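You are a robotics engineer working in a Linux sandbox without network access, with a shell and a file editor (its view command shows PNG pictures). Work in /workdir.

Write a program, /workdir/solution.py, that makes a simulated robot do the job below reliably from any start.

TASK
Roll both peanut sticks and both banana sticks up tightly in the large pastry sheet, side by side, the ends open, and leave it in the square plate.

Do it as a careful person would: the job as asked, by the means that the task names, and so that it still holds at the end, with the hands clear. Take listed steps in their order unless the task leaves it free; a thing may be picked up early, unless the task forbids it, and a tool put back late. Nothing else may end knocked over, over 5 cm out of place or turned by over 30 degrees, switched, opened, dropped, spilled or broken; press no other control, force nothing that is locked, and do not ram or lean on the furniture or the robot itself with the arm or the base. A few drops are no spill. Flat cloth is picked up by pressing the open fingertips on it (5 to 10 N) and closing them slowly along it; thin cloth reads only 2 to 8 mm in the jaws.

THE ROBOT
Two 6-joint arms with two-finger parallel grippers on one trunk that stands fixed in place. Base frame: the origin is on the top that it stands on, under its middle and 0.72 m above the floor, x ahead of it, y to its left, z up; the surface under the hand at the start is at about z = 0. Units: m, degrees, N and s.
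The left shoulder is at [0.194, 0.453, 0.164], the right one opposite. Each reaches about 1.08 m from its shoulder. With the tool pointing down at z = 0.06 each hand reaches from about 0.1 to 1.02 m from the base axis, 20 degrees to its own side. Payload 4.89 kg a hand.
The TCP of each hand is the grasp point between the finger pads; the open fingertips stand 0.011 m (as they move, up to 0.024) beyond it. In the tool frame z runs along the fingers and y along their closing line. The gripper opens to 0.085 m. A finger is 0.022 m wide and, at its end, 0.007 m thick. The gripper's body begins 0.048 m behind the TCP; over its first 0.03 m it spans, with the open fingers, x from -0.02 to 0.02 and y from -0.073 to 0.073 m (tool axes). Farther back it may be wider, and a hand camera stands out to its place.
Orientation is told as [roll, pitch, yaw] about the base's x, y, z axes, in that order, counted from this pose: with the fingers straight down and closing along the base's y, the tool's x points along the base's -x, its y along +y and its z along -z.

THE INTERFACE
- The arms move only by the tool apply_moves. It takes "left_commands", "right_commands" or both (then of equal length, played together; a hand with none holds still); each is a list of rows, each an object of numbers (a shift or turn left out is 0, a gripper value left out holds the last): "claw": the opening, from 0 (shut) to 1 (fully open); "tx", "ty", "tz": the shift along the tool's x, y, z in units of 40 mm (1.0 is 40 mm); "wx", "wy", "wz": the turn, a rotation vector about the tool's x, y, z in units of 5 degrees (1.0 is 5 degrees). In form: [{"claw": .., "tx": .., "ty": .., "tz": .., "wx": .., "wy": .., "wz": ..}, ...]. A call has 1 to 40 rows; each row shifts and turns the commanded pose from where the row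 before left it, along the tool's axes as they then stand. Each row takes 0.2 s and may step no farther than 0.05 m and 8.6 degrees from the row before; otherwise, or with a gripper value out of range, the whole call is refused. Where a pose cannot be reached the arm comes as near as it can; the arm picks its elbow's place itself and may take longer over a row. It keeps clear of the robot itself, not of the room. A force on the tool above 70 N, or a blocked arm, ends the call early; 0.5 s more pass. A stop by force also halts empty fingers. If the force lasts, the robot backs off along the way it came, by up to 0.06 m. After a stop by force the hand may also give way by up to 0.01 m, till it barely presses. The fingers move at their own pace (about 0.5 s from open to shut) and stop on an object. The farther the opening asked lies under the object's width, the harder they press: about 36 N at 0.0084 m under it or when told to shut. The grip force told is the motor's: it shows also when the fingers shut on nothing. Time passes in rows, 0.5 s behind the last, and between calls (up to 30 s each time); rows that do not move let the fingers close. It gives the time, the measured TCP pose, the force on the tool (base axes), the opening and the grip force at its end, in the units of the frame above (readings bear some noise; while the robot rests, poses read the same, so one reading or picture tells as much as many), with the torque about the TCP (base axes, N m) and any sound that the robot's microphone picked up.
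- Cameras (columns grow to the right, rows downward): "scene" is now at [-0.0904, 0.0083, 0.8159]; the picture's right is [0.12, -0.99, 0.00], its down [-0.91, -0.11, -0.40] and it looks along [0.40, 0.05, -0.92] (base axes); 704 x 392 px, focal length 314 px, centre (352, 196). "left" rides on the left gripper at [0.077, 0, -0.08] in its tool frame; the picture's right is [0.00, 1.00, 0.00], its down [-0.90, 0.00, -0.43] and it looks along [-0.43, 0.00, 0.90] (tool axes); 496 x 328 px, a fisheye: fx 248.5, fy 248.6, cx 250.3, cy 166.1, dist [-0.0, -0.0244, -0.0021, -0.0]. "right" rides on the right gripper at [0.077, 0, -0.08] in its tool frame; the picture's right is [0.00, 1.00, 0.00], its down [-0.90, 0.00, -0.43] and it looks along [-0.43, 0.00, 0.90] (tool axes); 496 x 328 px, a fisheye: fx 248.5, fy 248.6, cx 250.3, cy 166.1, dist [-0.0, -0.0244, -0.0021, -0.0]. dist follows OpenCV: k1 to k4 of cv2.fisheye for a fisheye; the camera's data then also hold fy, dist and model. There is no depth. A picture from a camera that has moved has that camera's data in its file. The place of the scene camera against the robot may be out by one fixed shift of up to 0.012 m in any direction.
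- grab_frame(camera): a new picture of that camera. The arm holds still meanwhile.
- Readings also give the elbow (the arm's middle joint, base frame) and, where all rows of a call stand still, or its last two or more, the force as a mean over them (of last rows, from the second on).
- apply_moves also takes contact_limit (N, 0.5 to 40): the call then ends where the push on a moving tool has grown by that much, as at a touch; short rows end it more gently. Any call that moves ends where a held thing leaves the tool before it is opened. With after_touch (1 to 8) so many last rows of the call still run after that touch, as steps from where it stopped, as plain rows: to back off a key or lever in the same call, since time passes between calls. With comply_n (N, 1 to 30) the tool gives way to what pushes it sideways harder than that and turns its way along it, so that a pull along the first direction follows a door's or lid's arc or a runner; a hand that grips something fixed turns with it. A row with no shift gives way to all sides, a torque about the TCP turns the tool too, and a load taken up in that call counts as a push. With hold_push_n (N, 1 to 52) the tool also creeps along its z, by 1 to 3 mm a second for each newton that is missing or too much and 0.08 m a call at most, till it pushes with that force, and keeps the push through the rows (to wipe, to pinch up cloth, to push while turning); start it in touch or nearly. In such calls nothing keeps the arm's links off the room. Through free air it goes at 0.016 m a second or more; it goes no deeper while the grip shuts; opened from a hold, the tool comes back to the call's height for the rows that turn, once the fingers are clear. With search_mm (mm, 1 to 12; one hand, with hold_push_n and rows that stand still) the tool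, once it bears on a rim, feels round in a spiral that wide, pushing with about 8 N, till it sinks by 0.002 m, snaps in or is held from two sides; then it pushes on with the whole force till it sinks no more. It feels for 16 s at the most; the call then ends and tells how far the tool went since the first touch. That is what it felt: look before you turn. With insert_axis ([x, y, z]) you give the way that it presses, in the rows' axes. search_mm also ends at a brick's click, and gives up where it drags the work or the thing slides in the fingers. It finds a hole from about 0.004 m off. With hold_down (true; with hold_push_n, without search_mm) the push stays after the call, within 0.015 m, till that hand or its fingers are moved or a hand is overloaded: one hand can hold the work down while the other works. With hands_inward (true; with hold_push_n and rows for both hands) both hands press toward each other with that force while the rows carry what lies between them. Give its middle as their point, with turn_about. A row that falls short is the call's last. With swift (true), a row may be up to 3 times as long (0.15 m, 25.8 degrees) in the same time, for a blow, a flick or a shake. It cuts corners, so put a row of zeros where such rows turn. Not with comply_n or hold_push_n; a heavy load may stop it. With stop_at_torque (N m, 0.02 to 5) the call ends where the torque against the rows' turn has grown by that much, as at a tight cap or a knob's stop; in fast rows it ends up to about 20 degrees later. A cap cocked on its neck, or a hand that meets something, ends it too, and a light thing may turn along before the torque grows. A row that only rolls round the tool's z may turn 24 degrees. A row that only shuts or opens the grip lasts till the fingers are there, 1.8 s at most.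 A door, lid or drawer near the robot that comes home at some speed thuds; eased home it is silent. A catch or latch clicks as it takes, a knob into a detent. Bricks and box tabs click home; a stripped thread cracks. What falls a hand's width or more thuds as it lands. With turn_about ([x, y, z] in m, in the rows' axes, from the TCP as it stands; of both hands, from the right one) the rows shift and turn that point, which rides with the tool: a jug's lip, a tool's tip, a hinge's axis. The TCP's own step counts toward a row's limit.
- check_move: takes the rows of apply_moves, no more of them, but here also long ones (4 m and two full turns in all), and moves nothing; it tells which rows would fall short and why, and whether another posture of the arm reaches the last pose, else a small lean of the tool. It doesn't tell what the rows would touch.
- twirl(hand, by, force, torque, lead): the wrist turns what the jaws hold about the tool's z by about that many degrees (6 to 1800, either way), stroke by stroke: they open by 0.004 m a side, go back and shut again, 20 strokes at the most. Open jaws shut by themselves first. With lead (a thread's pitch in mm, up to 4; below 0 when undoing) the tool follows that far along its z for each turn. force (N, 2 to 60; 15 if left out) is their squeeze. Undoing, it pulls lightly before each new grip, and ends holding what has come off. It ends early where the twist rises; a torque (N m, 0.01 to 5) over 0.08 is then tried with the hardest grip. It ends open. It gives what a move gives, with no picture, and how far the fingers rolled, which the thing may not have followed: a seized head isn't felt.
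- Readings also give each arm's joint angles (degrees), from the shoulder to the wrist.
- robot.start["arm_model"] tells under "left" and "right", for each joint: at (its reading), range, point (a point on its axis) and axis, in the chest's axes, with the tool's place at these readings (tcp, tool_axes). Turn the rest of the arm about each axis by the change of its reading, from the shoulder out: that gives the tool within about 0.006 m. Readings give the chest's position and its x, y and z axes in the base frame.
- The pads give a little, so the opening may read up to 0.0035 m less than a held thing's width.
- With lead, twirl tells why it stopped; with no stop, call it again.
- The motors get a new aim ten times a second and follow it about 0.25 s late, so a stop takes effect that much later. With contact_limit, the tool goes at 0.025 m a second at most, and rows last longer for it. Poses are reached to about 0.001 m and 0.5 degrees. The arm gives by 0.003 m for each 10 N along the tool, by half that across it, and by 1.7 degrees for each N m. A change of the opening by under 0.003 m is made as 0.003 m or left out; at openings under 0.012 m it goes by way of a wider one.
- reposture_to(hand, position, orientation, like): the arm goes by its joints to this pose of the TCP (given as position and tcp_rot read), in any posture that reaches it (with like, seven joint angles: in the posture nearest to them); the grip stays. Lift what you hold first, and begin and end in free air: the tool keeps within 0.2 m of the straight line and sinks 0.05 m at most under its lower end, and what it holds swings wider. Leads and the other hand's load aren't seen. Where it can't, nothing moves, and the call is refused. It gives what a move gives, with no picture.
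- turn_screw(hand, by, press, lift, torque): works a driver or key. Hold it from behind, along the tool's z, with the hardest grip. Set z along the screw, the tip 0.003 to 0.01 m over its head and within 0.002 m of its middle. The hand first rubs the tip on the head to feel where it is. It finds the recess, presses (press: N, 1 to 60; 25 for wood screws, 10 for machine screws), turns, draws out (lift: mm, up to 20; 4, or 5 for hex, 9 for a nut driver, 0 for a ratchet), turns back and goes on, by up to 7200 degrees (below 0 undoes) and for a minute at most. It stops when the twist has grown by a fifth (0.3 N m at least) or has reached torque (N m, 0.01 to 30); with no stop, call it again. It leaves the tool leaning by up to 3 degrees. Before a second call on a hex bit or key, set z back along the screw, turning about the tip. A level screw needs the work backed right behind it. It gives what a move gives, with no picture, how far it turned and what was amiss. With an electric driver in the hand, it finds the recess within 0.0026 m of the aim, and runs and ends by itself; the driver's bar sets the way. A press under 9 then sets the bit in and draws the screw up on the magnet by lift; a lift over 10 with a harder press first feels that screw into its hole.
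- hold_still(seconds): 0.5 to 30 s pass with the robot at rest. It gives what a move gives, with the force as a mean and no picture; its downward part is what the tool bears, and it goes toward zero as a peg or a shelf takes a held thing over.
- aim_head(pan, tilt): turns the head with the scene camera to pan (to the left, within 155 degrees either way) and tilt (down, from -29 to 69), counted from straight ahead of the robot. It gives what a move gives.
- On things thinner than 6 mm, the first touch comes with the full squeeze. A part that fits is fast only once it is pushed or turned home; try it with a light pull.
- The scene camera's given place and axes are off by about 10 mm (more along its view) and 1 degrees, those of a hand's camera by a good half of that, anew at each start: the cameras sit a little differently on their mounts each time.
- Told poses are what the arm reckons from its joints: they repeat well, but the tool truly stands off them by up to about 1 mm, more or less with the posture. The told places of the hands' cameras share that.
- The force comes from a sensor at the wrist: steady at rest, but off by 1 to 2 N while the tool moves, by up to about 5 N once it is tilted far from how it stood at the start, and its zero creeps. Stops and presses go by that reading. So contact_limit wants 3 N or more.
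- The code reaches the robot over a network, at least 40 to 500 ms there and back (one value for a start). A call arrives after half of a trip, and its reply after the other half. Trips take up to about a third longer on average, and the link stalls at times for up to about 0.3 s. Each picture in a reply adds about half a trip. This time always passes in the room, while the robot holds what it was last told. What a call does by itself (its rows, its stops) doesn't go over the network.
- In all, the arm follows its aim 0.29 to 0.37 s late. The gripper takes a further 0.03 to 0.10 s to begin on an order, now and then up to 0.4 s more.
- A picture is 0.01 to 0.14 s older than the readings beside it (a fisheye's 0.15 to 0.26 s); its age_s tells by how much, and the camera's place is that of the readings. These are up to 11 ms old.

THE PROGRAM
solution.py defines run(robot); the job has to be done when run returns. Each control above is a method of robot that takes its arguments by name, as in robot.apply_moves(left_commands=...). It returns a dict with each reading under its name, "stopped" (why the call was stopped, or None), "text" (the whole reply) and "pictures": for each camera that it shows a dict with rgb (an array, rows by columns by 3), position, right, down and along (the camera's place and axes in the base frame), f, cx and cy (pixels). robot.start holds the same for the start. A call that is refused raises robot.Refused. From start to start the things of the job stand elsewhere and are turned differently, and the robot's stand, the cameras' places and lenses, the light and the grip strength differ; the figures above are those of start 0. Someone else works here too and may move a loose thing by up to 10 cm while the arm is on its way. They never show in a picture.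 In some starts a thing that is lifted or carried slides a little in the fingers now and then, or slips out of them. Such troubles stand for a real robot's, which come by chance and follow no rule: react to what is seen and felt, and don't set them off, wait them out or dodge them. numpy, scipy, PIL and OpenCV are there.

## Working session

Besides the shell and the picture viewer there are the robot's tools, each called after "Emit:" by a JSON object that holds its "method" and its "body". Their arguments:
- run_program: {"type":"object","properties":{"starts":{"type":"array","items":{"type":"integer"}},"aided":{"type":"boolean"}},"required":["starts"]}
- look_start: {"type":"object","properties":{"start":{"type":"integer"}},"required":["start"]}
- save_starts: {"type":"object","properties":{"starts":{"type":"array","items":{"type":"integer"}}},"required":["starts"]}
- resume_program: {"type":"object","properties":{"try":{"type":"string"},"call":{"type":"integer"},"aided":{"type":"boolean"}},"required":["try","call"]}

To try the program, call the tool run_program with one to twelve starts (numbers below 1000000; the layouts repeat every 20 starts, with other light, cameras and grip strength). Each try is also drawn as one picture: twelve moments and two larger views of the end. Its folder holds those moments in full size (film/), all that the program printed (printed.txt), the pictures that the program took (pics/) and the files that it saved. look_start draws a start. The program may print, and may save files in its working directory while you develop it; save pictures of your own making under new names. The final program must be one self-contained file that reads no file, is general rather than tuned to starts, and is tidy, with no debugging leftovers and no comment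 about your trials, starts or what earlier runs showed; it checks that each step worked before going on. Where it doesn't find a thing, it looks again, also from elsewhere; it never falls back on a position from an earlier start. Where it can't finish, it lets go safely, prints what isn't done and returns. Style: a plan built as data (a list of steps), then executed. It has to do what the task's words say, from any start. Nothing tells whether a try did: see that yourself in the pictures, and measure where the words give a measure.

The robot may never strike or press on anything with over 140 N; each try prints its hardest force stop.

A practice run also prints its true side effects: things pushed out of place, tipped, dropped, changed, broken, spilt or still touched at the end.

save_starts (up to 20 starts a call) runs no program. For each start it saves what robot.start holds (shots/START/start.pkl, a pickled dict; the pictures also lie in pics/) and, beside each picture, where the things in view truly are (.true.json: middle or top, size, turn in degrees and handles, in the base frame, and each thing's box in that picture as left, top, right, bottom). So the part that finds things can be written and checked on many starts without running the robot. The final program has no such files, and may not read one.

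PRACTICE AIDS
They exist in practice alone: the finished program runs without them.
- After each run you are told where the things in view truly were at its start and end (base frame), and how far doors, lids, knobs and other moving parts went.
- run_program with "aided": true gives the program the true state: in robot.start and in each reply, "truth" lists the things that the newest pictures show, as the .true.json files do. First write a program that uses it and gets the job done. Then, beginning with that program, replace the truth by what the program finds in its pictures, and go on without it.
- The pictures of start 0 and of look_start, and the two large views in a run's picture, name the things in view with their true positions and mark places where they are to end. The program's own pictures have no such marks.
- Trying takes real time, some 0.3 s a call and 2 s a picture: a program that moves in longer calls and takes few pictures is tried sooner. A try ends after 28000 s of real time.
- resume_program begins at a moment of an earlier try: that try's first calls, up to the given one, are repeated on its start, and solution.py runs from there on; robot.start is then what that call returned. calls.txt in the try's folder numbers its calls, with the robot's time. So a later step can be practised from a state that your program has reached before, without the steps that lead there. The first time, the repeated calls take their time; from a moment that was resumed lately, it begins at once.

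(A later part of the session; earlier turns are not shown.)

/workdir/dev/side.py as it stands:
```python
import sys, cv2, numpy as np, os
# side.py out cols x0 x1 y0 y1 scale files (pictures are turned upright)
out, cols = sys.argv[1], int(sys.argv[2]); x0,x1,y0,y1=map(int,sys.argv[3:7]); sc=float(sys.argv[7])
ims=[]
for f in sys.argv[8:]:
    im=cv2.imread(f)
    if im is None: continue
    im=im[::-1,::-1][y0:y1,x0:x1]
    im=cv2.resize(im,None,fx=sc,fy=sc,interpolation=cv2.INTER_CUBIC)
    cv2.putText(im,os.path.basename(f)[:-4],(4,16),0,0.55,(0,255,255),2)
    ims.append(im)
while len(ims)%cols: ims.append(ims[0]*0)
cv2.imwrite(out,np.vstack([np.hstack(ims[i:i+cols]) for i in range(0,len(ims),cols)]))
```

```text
truly, at the end (base frame, m): plate top [0.485, -0.203, 0.004], turned 90.0 degrees; large pastry sheet middle [0.483, -0.203, 0.023], its own corners [[0.515, -0.257, 0.037], [0.431, -0.17, 0.037], [0.456, -0.142, 0.022], [0.541, -0.231, 0.021]], 26% lying open; square plate middle [0.485, -0.203, 0.018], turned 90.0 degrees; peanut roll middle [0.519, -0.167, 0.009], turned 123.0 degrees; peanut roll middle [0.526, -0.156, 0.009], turned 123.0 degrees; peanut roll middle [0.536, -0.149, 0.009], turned 123.0 degrees; peanut roll middle [0.544, -0.143, 0.011], turned 126.0 degrees; pastry wrapper middle [0.475, -0.001, 0.008], its own corners [[0.499, -0.017, 0.019], [0.501, 0.021, 0.006], [0.445, 0.015, 0.005], [0.454, -0.022, 0.01]], 100% lying open; pastry wrapper middle [0.466, 0.003, 0.009], its own corners [[0.494, -0.014, 0.015], [0.487, 0.025, 0.008], [0.439, 0.019, 0.005], [0.443, -0.019, 0.01]], 100% lying open; pastry wrapper middle [0.483, 0.01, 0.011], its own corners [[0.51, -0.009, 0.022], [0.496, 0.035, 0.009], [0.455, 0.027, 0.008], [0.466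, -0.011, 0.01]], 100% lying open; wide bowl middle [0.462, 0.023, 0.041], turned 90.0 degrees; pastry wrapper middle [0.462, 0.014, 0.01], its own corners [[0.491, 0.004, 0.012], [0.475, 0.04, 0.008], [0.436, 0.027, 0.006], [0.453, -0.016, 0.01]], 100% lying open; pastry wrapper middle [0.48, 0.016, 0.009], its own corners [[0.514, -0.002, 0.023], [0.493, 0.041, 0.008], [0.448, 0.034, 0.006], [0.462, -0.008, 0.008]], 100% lying open; pastry wrapper middle [0.469, 0.016, 0.01], its own corners [[0.505, 0.012, 0.014], [0.477, 0.047, 0.006], [0.435, 0.021, 0.006], [0.457, -0.016, 0.01]], 100% lying open; pastry wrapper middle [0.462, 0.018, 0.009], its own corners [[0.487, 0.001, 0.011], [0.484, 0.044, 0.006], [0.439, 0.032, 0.006], [0.437, -0.007, 0.006]], 100% lying open; pastry wrapper middle [0.484, 0.023, 0.008], its own corners [[0.517, 0.007, 0.022], [0.499, 0.046, 0.011], [0.452, 0.038, 0.006], [0.464, -0.001, 0.008]], 100% lying open
The roll lies in the plate.

start 1213: the program ran to its end; ended at 255 s after 178 calls; force stops 0; side effects: none; picture: runs/091_start1213/film.png
truly, at the start (base frame, m): plate top [0.43, -0.251, 0.004], turned 90.0 degrees; large pastry sheet middle [0.221, -0.03, 0.008], its own corners [[0.122, 0.032, 0.008], [0.122, -0.092, 0.008], [0.32, -0.092, 0.008], [0.32, 0.032, 0.008]], 100% lying open; peanut stick middle [0.193, 0.244, 0.012], turned 0.0 degrees; peanut stick middle [0.193, 0.203, 0.012], turned 0.0 degrees; banana stick middle [0.193, 0.162, 0.012], turned 0.0 degrees; banana stick middle [0.193, 0.121, 0.012], turned 0.0 degrees; peanut roll middle [0.569, -0.019, 0.009], turned 106.0 degrees; wide bowl middle [0.412, -0.027, 0.041], turned 90.0 degrees; water tub middle [0.547, 0.165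, 0.038], turned 90.0 degrees; peanut middle [0.42, 0.177, 0.024], turned -63.0 degrees; peanut middle [0.446, 0.163, 0.024], turned -100.0 degrees; container lid middle [0.586, -0.013, 0.003], turned 88.0 degrees; peanut middle [0.435, 0.165, 0.024], turned 45.0 degrees; peanut middle [0.427, 0.167, 0.024], turned -157.0 degrees; peanut middle [0.422, 0.159, 0.026], turned 116.0 degrees; peanut middle [0.408, 0.169, 0.023], turned -102.0 degrees
truly, at the end (base frame, m): plate top [0.429, -0.251, 0.004], turned 90.0 degrees; large pastry sheet middle [0.426, -0.252, 0.023], its own corners [[0.456, -0.307, 0.036], [0.374, -0.219, 0.037], [0.4, -0.192, 0.021], [0.481, -0.282, 0.018]], 25% lying open; square plate middle [0.43, -0.251, 0.018], turned 90.0 degrees; peanut roll middle [0.464, -0.215, 0.009], turned 123.0 degrees; peanut roll middle [0.471, -0.204, 0.009], turned 123.0 degrees; peanut roll middle [0.48, -0.197, 0.009], turned 123.0 degrees; peanut roll middle [0.488, -0.191, 0.011], turned 126.0 degrees; pastry wrapper middle [0.425, -0.051, 0.008], its own corners [[0.449, -0.067, 0.019], [0.451, -0.029, 0.006], [0.395, -0.035, 0.005], [0.404, -0.072, 0.01]], 100% lying open; pastry wrapper middle [0.416, -0.047, 0.009], its own corners [[0.444, -0.064, 0.015], [0.437, -0.025, 0.008], [0.389, -0.031, 0.005], [0.393, -0.069, 0.01]], 100% lying open; pastry wrapper middle [0.433, -0.04, 0.011], its own corners [[0.46, -0.059, 0.022], [0.446, -0.015, 0.009], [0.405, -0.023, 0.008], [0.416, -0.061, 0.01]], 100% lying open; wide bowl middle [0.412, -0.027, 0.041], turned 90.0 degrees; pastry wrapper middle [0.408, -0.039, 0.006], its own corners [[0.411, -0.067, 0.009], [0.435, -0.035, 0.006], [0.406, -0.011, 0.004], [0.38, -0.043, 0.004]], 100% lying open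; pastry wrapper middle [0.412, -0.036, 0.01], its own corners [[0.441, -0.046, 0.012], [0.425, -0.01, 0.008], [0.386, -0.023, 0.006], [0.403, -0.066, 0.01]], 100% lying open; pastry wrapper middle [0.43, -0.034, 0.009], its own corners [[0.464, -0.052, 0.023], [0.443, -0.009, 0.008], [0.398, -0.016, 0.006], [0.412, -0.058, 0.008]], 100% lying open; pastry wrapper middle [0.419, -0.034, 0.01], its own corners [[0.455, -0.038, 0.014], [0.427, -0.003, 0.006], [0.385, -0.029, 0.006], [0.407, -0.066, 0.01]], 100% lying open; pastry wrapper middle [0.412, -0.032, 0.009], its own corners [[0.437, -0.049, 0.011], [0.434, -0.006, 0.006], [0.389, -0.018, 0.006], [0.387, -0.057, 0.006]], 100% lying open
Could not find the sticks: the sticks are not all to be seen.
The roll lies in the plate.

start 1214: the program ran to its end; ended at 252 s after 154 calls; force stops 0; side effects: none; picture: runs/091_start1214/film.png
truly, at the start (base frame, m): plate top [0.43, -0.251, 0.004], turned 90.0 degrees; large pastry sheet middle [0.203, -0.035, 0.008], its own corners [[0.104, 0.028, 0.008], [0.103, -0.097, 0.008], [0.301, -0.098, 0.008], [0.302, 0.027, 0.008]], 100% lying open; peanut stick middle [0.193, 0.244, 0.012], turned 0.0 degrees; peanut stick middle [0.193, 0.203, 0.012], turned 0.0 degrees; banana stick middle [0.193, 0.162, 0.012], turned 0.0 degrees; banana stick middle [0.193, 0.121, 0.012], turned 0.0 degrees; wide bowl middle [0.412, -0.027, 0.041], turned 90.0 degrees; pastry wrapper middle [0.448, -0.012, 0.01], its own corners [[0.467, -0.032, 0.02], [0.458, 0.011, 0.027], [0.431, 0.007, 0.004], [0.431, -0.038, 0.004]], 93% lying open; pastry wrapper middle [0.433, -0.04, 0.011], its own corners [[0.46, -0.059, 0.022], [0.446, -0.015, 0.009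], [0.405, -0.023, 0.008], [0.416, -0.061, 0.01]], 100% lying open; pastry wrapper middle [0.43, -0.034, 0.009], its own corners [[0.464, -0.052, 0.023], [0.443, -0.009, 0.008], [0.398, -0.016, 0.006], [0.412, -0.058, 0.008]], 100% lying open; pastry wrapper middle [0.434, -0.027, 0.008], its own corners [[0.467, -0.043, 0.022], [0.449, -0.004, 0.011], [0.402, -0.012, 0.006], [0.414, -0.051, 0.008]], 100% lying open; pastry wrapper middle [0.419, -0.034, 0.01], its own corners [[0.455, -0.038, 0.014], [0.427, -0.003, 0.006], [0.385, -0.029, 0.006], [0.407, -0.066, 0.01]], 100% lying open; pastry wrapper middle [0.431, -0.023, 0.007], its own corners [[0.466, -0.034, 0.02], [0.445, 0.006, 0.012], [0.395, -0.015, 0.005], [0.413, -0.05, 0.008]], 100% lying open; pastry wrapper middle [0.412, -0.036, 0.01], its own corners [[0.441, -0.046, 0.012], [0.425, -0.01, 0.008], [0.386, -0.023, 0.006], [0.403, -0.066, 0.01]], 100% lying open; pastry wrapper middle [0.425, -0.051, 0.008], its own corners [[0.449, -0.067, 0.019], [0.451, -0.029, 0.006], [0.395, -0.035, 0.005], [0.404, -0.072, 0.01]], 100% lying open; pastry wrapper middle [0.416, -0.047, 0.009], its own corners [[0.444, -0.064, 0.015], [0.437, -0.025, 0.008], [0.389, -0.031, 0.005], [0.393, -0.069, 0.01]], 100% lying open
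truly, at the end (base frame, m): plate top [0.43, -0.251, 0.004], turned 90.0 degrees; large pastry sheet middle [0.422, -0.256, 0.025], its own corners [[0.449, -0.315, 0.029], [0.364, -0.228, 0.029], [0.397, -0.193, 0.031], [0.484, -0.281, 0.031]], 25% lying open; square plate middle [0.43, -0.251, 0.018], turned 90.0 degrees; peanut roll middle [0.464, -0.215, 0.009], turned 123.0 degrees; peanut roll middle [0.471, -0.204, 0.009], turned 123.0 degrees; peanut roll middle [0.48, -0.197, 0.009], turned 123.0 degrees; peanut roll middle [0.488, -0.191, 0.011], turned 126.0 degrees; pastry wrapper middle [0.416, -0.047, 0.009], its own corners [[0.444, -0.064, 0.015], [0.437, -0.025, 0.008], [0.389, -0.031, 0.005], [0.393, -0.069, 0.01]], 100% lying open; pastry wrapper middle [0.433, -0.04, 0.011], its own corners [[0.46, -0.059, 0.022], [0.446, -0.015, 0.009], [0.405, -0.023, 0.008], [0.416, -0.061, 0.01]], 100% lying open; wide bowl middle [0.412, -0.027, 0.041], turned 90.0 degrees; pastry wrapper middle [0.408, -0.039, 0.006], its own corners [[0.411, -0.067, 0.009], [0.435, -0.035, 0.006], [0.406, -0.011, 0.004], [0.38, -0.043, 0.004]], 100% lying open; pastry wrapper middle [0.412, -0.036, 0.01], its own corners [[0.441, -0.046, 0.012], [0.425, -0.01, 0.008], [0.386, -0.023, 0.006], [0.403, -0.066, 0.01]], 100% lying open; pastry wrapper middle [0.43, -0.034, 0.009], its own corners [[0.464, -0.052, 0.023], [0.443, -0.009, 0.008], [0.398, -0.016, 0.006], [0.412, -0.058, 0.008]], 100% lying open; pastry wrapper middle [0.419, -0.034, 0.01], its own corners [[0.455, -0.038, 0.014], [0.427, -0.003, 0.006], [0.385, -0.029, 0.006], [0.407, -0.066, 0.01]], 100% lying open; pastry wrapper middle [0.412, -0.032, 0.009], its own corners [[0.437, -0.049, 0.011], [0.434, -0.006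, 0.006], [0.389, -0.018, 0.006], [0.387, -0.057, 0.006]], 100% lying open; pastry wrapper middle [0.434, -0.027, 0.008], its own corners [[0.467, -0.043, 0.022], [0.449, -0.004, 0.011], [0.402, -0.012, 0.006], [0.414, -0.051, 0.008]], 100% lying open
The roll lies in the plate.

start 1216: the program ran to its end; ended at 236 s after 153 calls; force stops 0; side effects: none; picture: runs/091_start1216/film.png
truly, at the start (base frame, m): plate top [0.48, -0.201, 0.004], turned 90.0 degrees; large pastry sheet middle [0.256, 0.012, 0.008], its own corners [[0.163, 0.084, 0.008], [0.151, -0.041, 0.008], [0.348, -0.06, 0.008], [0.36, 0.064, 0.008]], 100% lying open; peanut stick middle [0.243, 0.294, 0.012], turned 0.0 degrees; peanut stick middle [0.243, 0.253, 0.012], turned 0.0 degrees; banana stick middle [0.243, 0.212, 0.012], turned 0.0 degrees; banana stick middle [0.243, 0.171, 0.012], turned 0.0 degrees; wide bowl middle [0.462, 0.023, 0.041], turned 90.0 degrees; pastry wrapper middle [0.462, 0.014, 0.01], its own corners [[0.491, 0.004, 0.012], [0.475, 0.04, 0.008], [0.436, 0.027, 0.006], [0.453, -0.016, 0.01]], 100% lying open; pastry wrapper middle [0.498, 0.038, 0.01], its own corners [[0.517, 0.018, 0.02], [0.508, 0.061, 0.027], [0.481, 0.057, 0.004], [0.481, 0.012, 0.004]], 93% lying open; pastry wrapper middle [0.469, 0.016, 0.01], its own corners [[0.505, 0.012, 0.014], [0.477, 0.047, 0.006], [0.435, 0.021, 0.006], [0.457, -0.016, 0.01]], 100% lying open; pastry wrapper middle [0.483, 0.01, 0.011], its own corners [[0.51, -0.009, 0.022], [0.496, 0.035, 0.009], [0.455, 0.027, 0.008], [0.466, -0.011, 0.01]], 100% lying open; pastry wrapper middle [0.462, 0.018, 0.009], its own corners [[0.487, 0.001, 0.011], [0.484, 0.044, 0.006], [0.439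, 0.032, 0.006], [0.437, -0.007, 0.006]], 100% lying open; pastry wrapper middle [0.48, 0.016, 0.009], its own corners [[0.514, -0.002, 0.023], [0.493, 0.041, 0.008], [0.448, 0.034, 0.006], [0.462, -0.008, 0.008]], 100% lying open; pastry wrapper middle [0.484, 0.023, 0.008], its own corners [[0.517, 0.007, 0.022], [0.499, 0.046, 0.011], [0.452, 0.038, 0.006], [0.464, -0.001, 0.008]], 100% lying open; pastry wrapper middle [0.481, 0.027, 0.007], its own corners [[0.516, 0.016, 0.02], [0.495, 0.056, 0.012], [0.445, 0.035, 0.005], [0.463, 0.0, 0.008]], 100% lying open; peanut middle [0.463, 0.134, 0.02], turned 14.0 degrees
truly, at the end (base frame, m): plate top [0.479, -0.201, 0.004], turned 90.0 degrees; large pastry sheet middle [0.475, -0.198, 0.023], its own corners [[0.507, -0.254, 0.036], [0.423, -0.167, 0.037], [0.448, -0.136, 0.016], [0.531, -0.226, 0.013]], 27% lying open; square plate middle [0.48, -0.201, 0.018], turned 90.0 degrees; peanut roll middle [0.514, -0.165, 0.009], turned 123.0 degrees; peanut roll middle [0.521, -0.154, 0.009], turned 123.0 degrees; peanut roll middle [0.53, -0.147, 0.009], turned 123.0 degrees; peanut roll middle [0.538, -0.141, 0.011], turned 126.0 degrees; pastry wrapper middle [0.483, 0.01, 0.011], its own corners [[0.51, -0.009, 0.022], [0.496, 0.035, 0.009], [0.455, 0.027, 0.008], [0.466, -0.011, 0.01]], 100% lying open; wide bowl middle [0.462, 0.023, 0.041], turned 90.0 degrees; pastry wrapper middle [0.462, 0.014, 0.01], its own corners [[0.491, 0.004, 0.012], [0.475, 0.04, 0.008], [0.436, 0.027, 0.006], [0.453, -0.016, 0.01]], 100% lying open; pastry wrapper middle [0.48, 0.016, 0.009], its own corners [[0.514, -0.002, 0.023], [0.493, 0.041, 0.008], [0.448, 0.034, 0.006], [0.462, -0.008, 0.008]], 100% lying open; pastry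 wrapper middle [0.469, 0.016, 0.01], its own corners [[0.505, 0.012, 0.014], [0.477, 0.047, 0.006], [0.435, 0.021, 0.006], [0.457, -0.016, 0.01]], 100% lying open; pastry wrapper middle [0.462, 0.018, 0.009], its own corners [[0.487, 0.001, 0.011], [0.484, 0.044, 0.006], [0.439, 0.032, 0.006], [0.437, -0.007, 0.006]], 100% lying open; pastry wrapper middle [0.484, 0.023, 0.008], its own corners [[0.517, 0.007, 0.022], [0.499, 0.046, 0.011], [0.452, 0.038, 0.006], [0.464, -0.001, 0.008]], 100% lying open; pastry wrapper middle [0.481, 0.027, 0.007], its own corners [[0.516, 0.016, 0.02], [0.495, 0.056, 0.012], [0.445, 0.035, 0.005], [0.463, 0.0, 0.008]], 100% lying open; pastry wrapper middle [0.498, 0.038, 0.01], its own corners [[0.517, 0.018, 0.02], [0.508, 0.061, 0.027], [0.481, 0.057, 0.004], [0.481, 0.012, 0.004]], 93% lying open
The roll lies in the plate.

start 1218: the program ran to its end; ended at 276 s after 166 calls; force stops 0; side effects: none; picture: runs/091_start1218/film.png
truly, at the start (base frame, m): plate top [0.488, -0.205, 0.004], turned 89.0 degrees; large pastry sheet middle [0.235, -0.007, 0.008], its own corners [[0.143, 0.065, 0.008], [0.13, -0.059, 0.008], [0.327, -0.079, 0.008], [0.34, 0.045, 0.008]], 100% lying open; peanut stick middle [0.243, 0.294, 0.012], turned 0.0 degrees; peanut stick middle [0.243, 0.253, 0.012], turned 0.0 degrees; banana stick middle [0.243, 0.212, 0.012], turned 0.0 degrees; banana stick middle [0.243, 0.171, 0.012], turned 0.0 degrees; wide bowl middle [0.462, 0.023, 0.041], turned 90.0 degrees; pastry wrapper middle [0.483, 0.01, 0.011], its own corners [[0.51, -0.009, 0.022], [0.496, 0.035, 0.009], [0.455, 0.027, 0.008], [0.466, -0.011, 0.01]], 100% lying open; pastry wrapper middle [0.498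, 0.038, 0.01], its own corners [[0.517, 0.018, 0.02], [0.508, 0.061, 0.027], [0.481, 0.057, 0.004], [0.481, 0.012, 0.004]], 93% lying open; peanut roll middle [0.619, 0.031, 0.009], turned 106.0 degrees; pastry wrapper middle [0.48, 0.016, 0.009], its own corners [[0.514, -0.002, 0.023], [0.493, 0.041, 0.008], [0.448, 0.034, 0.006], [0.462, -0.008, 0.008]], 100% lying open; pastry wrapper middle [0.484, 0.023, 0.008], its own corners [[0.517, 0.007, 0.022], [0.499, 0.046, 0.011], [0.452, 0.038, 0.006], [0.464, -0.001, 0.008]], 100% lying open; pastry wrapper middle [0.475, -0.001, 0.008], its own corners [[0.499, -0.017, 0.019], [0.501, 0.021, 0.006], [0.445, 0.015, 0.005], [0.454, -0.022, 0.01]], 100% lying open; pastry wrapper middle [0.469, 0.016, 0.01], its own corners [[0.505, 0.012, 0.014], [0.477, 0.047, 0.006], [0.435, 0.021, 0.006], [0.457, -0.016, 0.01]], 100% lying open; pastry wrapper middle [0.481, 0.027, 0.007], its own corners [[0.516, 0.016, 0.02], [0.495, 0.056, 0.012], [0.445, 0.035, 0.005], [0.463, 0.0, 0.008]], 100% lying open; pastry wrapper middle [0.466, 0.003, 0.009], its own corners [[0.494, -0.014, 0.015], [0.487, 0.025, 0.008], [0.439, 0.019, 0.005], [0.443, -0.019, 0.01]], 100% lying open
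truly, at the end (base frame, m): plate top [0.488, -0.205, 0.004], turned 89.0 degrees; large pastry sheet middle [0.489, -0.202, 0.019], its own corners [[0.538, -0.237, 0.026], [0.469, -0.141, 0.023], [0.465, -0.142, 0.025], [0.547, -0.233, 0.023]], 37% lying open; square plate middle [0.488, -0.205, 0.018], turned 89.0 degrees; peanut roll middle [0.523, -0.169, 0.009], turned 122.0 degrees; peanut roll middle [0.53, -0.159, 0.009], turned 122.0 degrees; peanut roll middle [0.54, -0.152, 0.009], turned 122.0 degrees; peanut roll middle [0.548, -0.146, 0.011], turned 126.0 degrees; pastry wrapper middle [0.475, -0.001, 0.008], its own corners [[0.499, -0.017, 0.019], [0.501, 0.021, 0.006], [0.445, 0.015, 0.005], [0.454, -0.022, 0.01]], 100% lying open; pastry wrapper middle [0.466, 0.003, 0.009], its own corners [[0.494, -0.014, 0.015], [0.487, 0.025, 0.008], [0.439, 0.019, 0.005], [0.443, -0.019, 0.01]], 100% lying open; pastry wrapper middle [0.483, 0.01, 0.011], its own corners [[0.51, -0.009, 0.022], [0.496, 0.035, 0.009], [0.455, 0.027, 0.008], [0.466, -0.011, 0.01]], 100% lying open; wide bowl middle [0.462, 0.023, 0.041], turned 90.0 degrees; pastry wrapper middle [0.48, 0.016, 0.009], its own corners [[0.514, -0.002, 0.023], [0.493, 0.041, 0.008], [0.448, 0.034, 0.006], [0.462, -0.008, 0.008]], 100% lying open; pastry wrapper middle [0.469, 0.016, 0.01], its own corners [[0.505, 0.012, 0.014], [0.477, 0.047, 0.006], [0.435, 0.021, 0.006], [0.457, -0.016, 0.01]], 100% lying open; pastry wrapper middle [0.462, 0.014, 0.01], its own corners [[0.491, 0.004, 0.012], [0.475, 0.04, 0.008], [0.436, 0.027, 0.006], [0.453, -0.016, 0.01]], 100% lying open; pastry wrapper middle [0.458, 0.011, 0.006], its own corners [[0.461, -0.017, 0.009], [0.485, 0.015, 0.006], [0.456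, 0.039, 0.004], [0.43, 0.007, 0.004]], 100% lying open; pastry wrapper middle [0.462, 0.018, 0.009], its own corners [[0.487, 0.001, 0.011], [0.484, 0.044, 0.006], [0.439, 0.032, 0.006], [0.437, -0.007, 0.006]], 100% lying open
Could not leave the roll tightly closed: the roll has come open.
Could not leave the roll tightly closed: the roll lies too wide open for the jaws.
Could not leave the roll tightly closed: the roll lies too wide open for the jaws.
Not done: leave the roll tightly closed.
```

```bash
cd /workdir; cmp solution.py dev/solution_091.py && echo same; F=""; for d in runs/091_start*; do f=$(ls $d/pics/*_left.png | tail -1); F="$F $f"; done; python3 dev/side.py /tmp/e.png 4 100 400 50 290 1.25 $F; tail -45 runs/091_start1218/calls.txt | cut -c1-220; ls runs/091_start1218/pics/*.png | tail -12
```

```text
same
122 210.0 s apply_moves
123 212.4 s apply_moves
124 212.7 s check_move
125 214.4 s apply_moves
126 217.0 s apply_moves
127 219.0 s apply_moves
128 221.4 s apply_moves
129 221.7 s check_move
130 223.4 s apply_moves
131 223.7 s grab_frame
132 224.2 s check_move
133 227.3 s apply_moves
134 227.6 s grab_frame
135 228.1 s check_move
136 231.3 s apply_moves
137 231.6 s grab_frame
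138 233.3 s apply_moves
139 235.9 s apply_moves
140 242.7 s apply_moves
141 244.2 s apply_moves
142 247.1 s apply_moves
143 248.5 s apply_moves
144 251.8 s apply_moves
145 252.1 s grab_frame
146 253.5 s apply_moves
147 255.8 s apply_moves
148 258.2 s apply_moves
149 258.5 s check_move
150 260.3 s apply_moves
151 260.5 s grab_frame
152 261.0 s check_move
153 262.6 s apply_moves
154 262.9 s grab_frame
155 263.4 s check_move
156 264.9 s apply_moves
157 265.3 s grab_frame
158 267.2 s apply_moves
159 267.5 s check_move
160 269.1 s apply_moves
161 269.4 s grab_frame
162 271.4 s apply_moves
163 271.6 s check_move
164 273.2 s apply_moves
165 273.5 s grab_frame
166 275.5 s apply_moves
runs/091_start1218/pics/131_left.png
runs/091_start1218/pics/141_left.png
runs/091_start1218/pics/145_left.png
runs/091_start1218/pics/159_left.png
runs/091_start1218/pics/163_left.png
runs/091_start1218/pics/166_left.png
runs/091_start1218/pics/176_left.png
runs/091_start1218/pics/182_left.png
runs/091_start1218/pics/186_left.png
runs/091_start1218/pics/189_left.png
runs/091_start1218/pics/193_left.png
runs/091_start1218/pics/197_left.png
```

View /tmp/e.png

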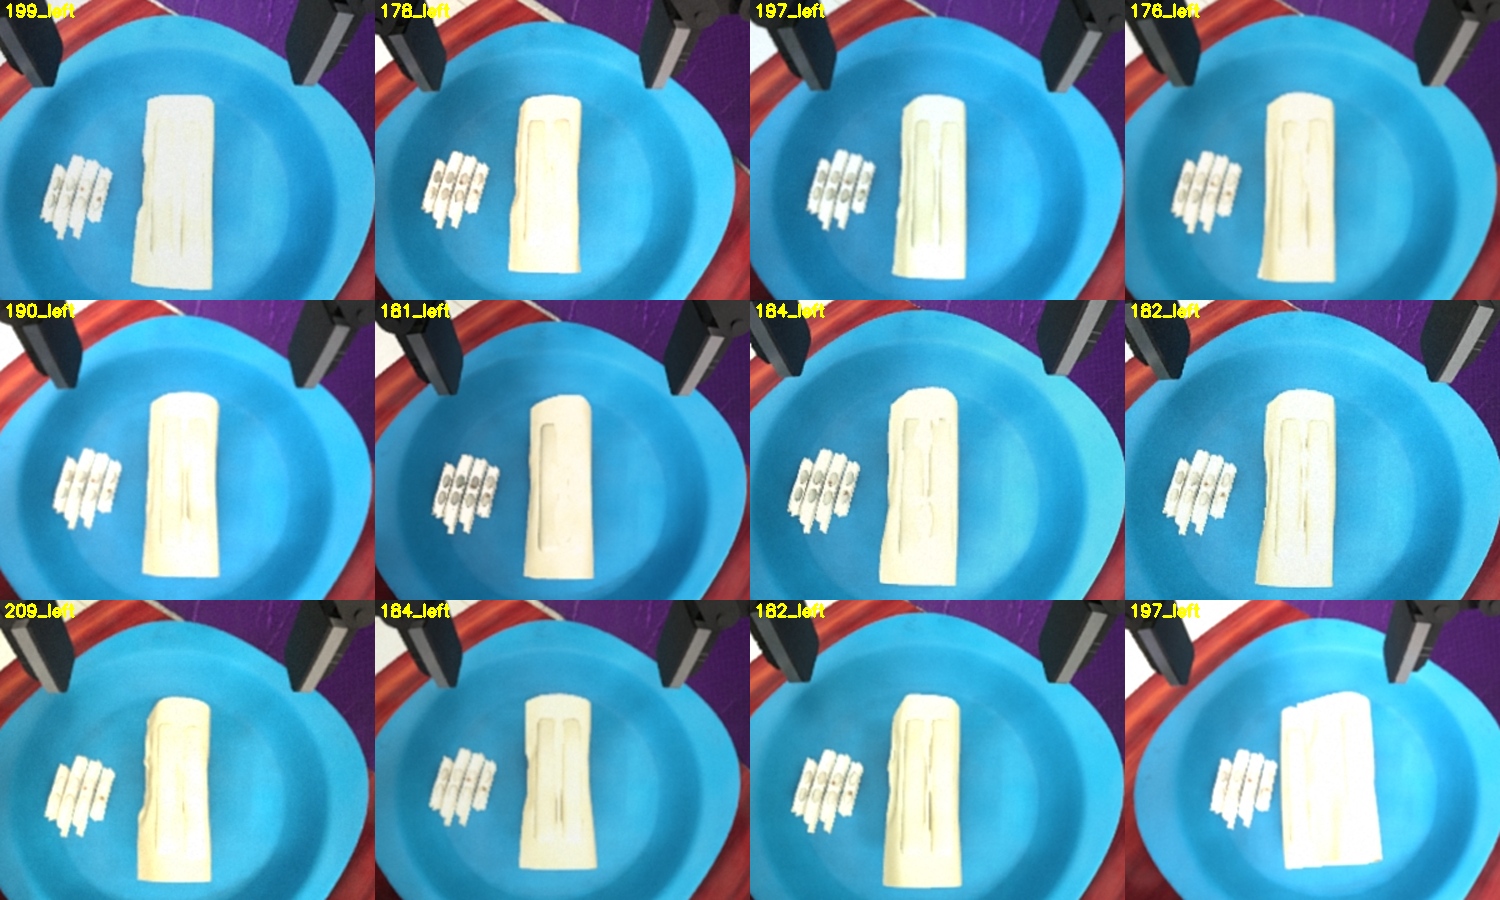

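```bash
cd /workdir; P=runs/091_start1218/pics; python3 dev/side.py /tmp/f.png 4 60 440 20 320 1.0 $P/131_left.png $P/141_left.png $P/145_left.png $P/159_left.png $P/163_left.png $P/166_left.png $P/176_left.png $P/182_left.png; cmp solution.py dev/solution_091.py && echo same; grep -nE "open\(|pickle|truth|imwrite|np\.save|np\.load" solution.py
```

```text
same
```

View /tmp/f.png

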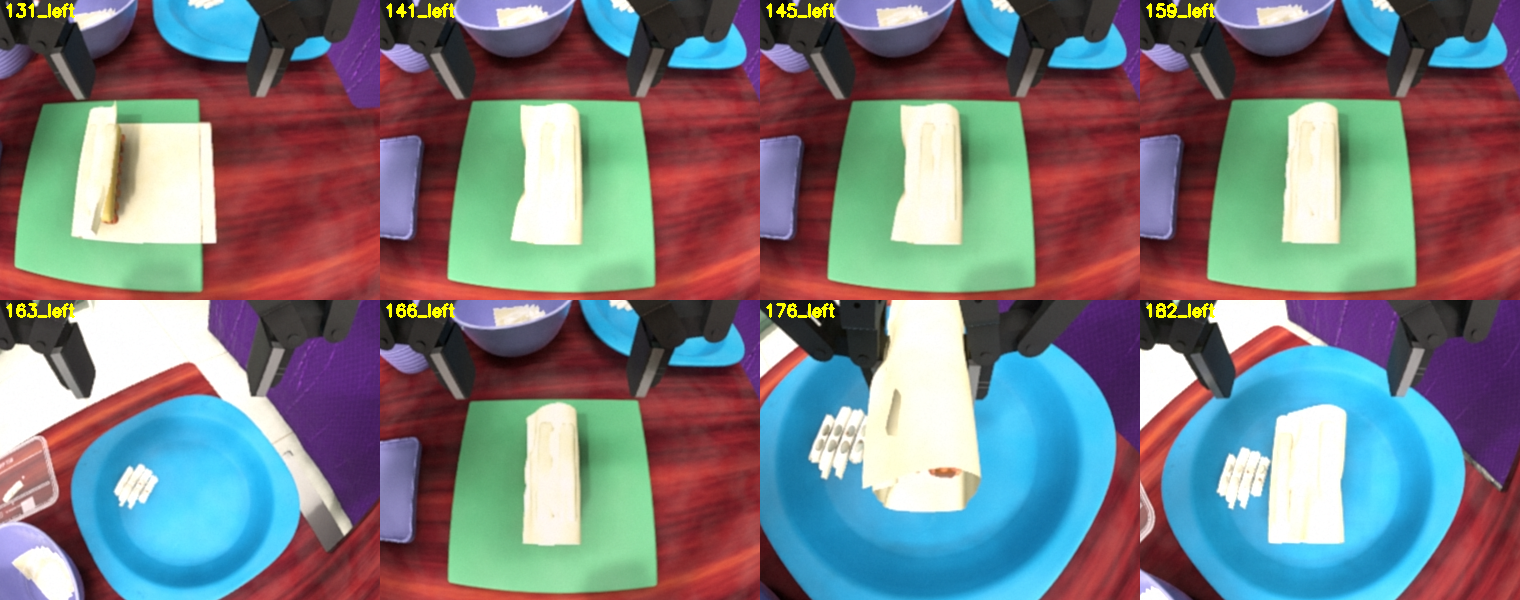

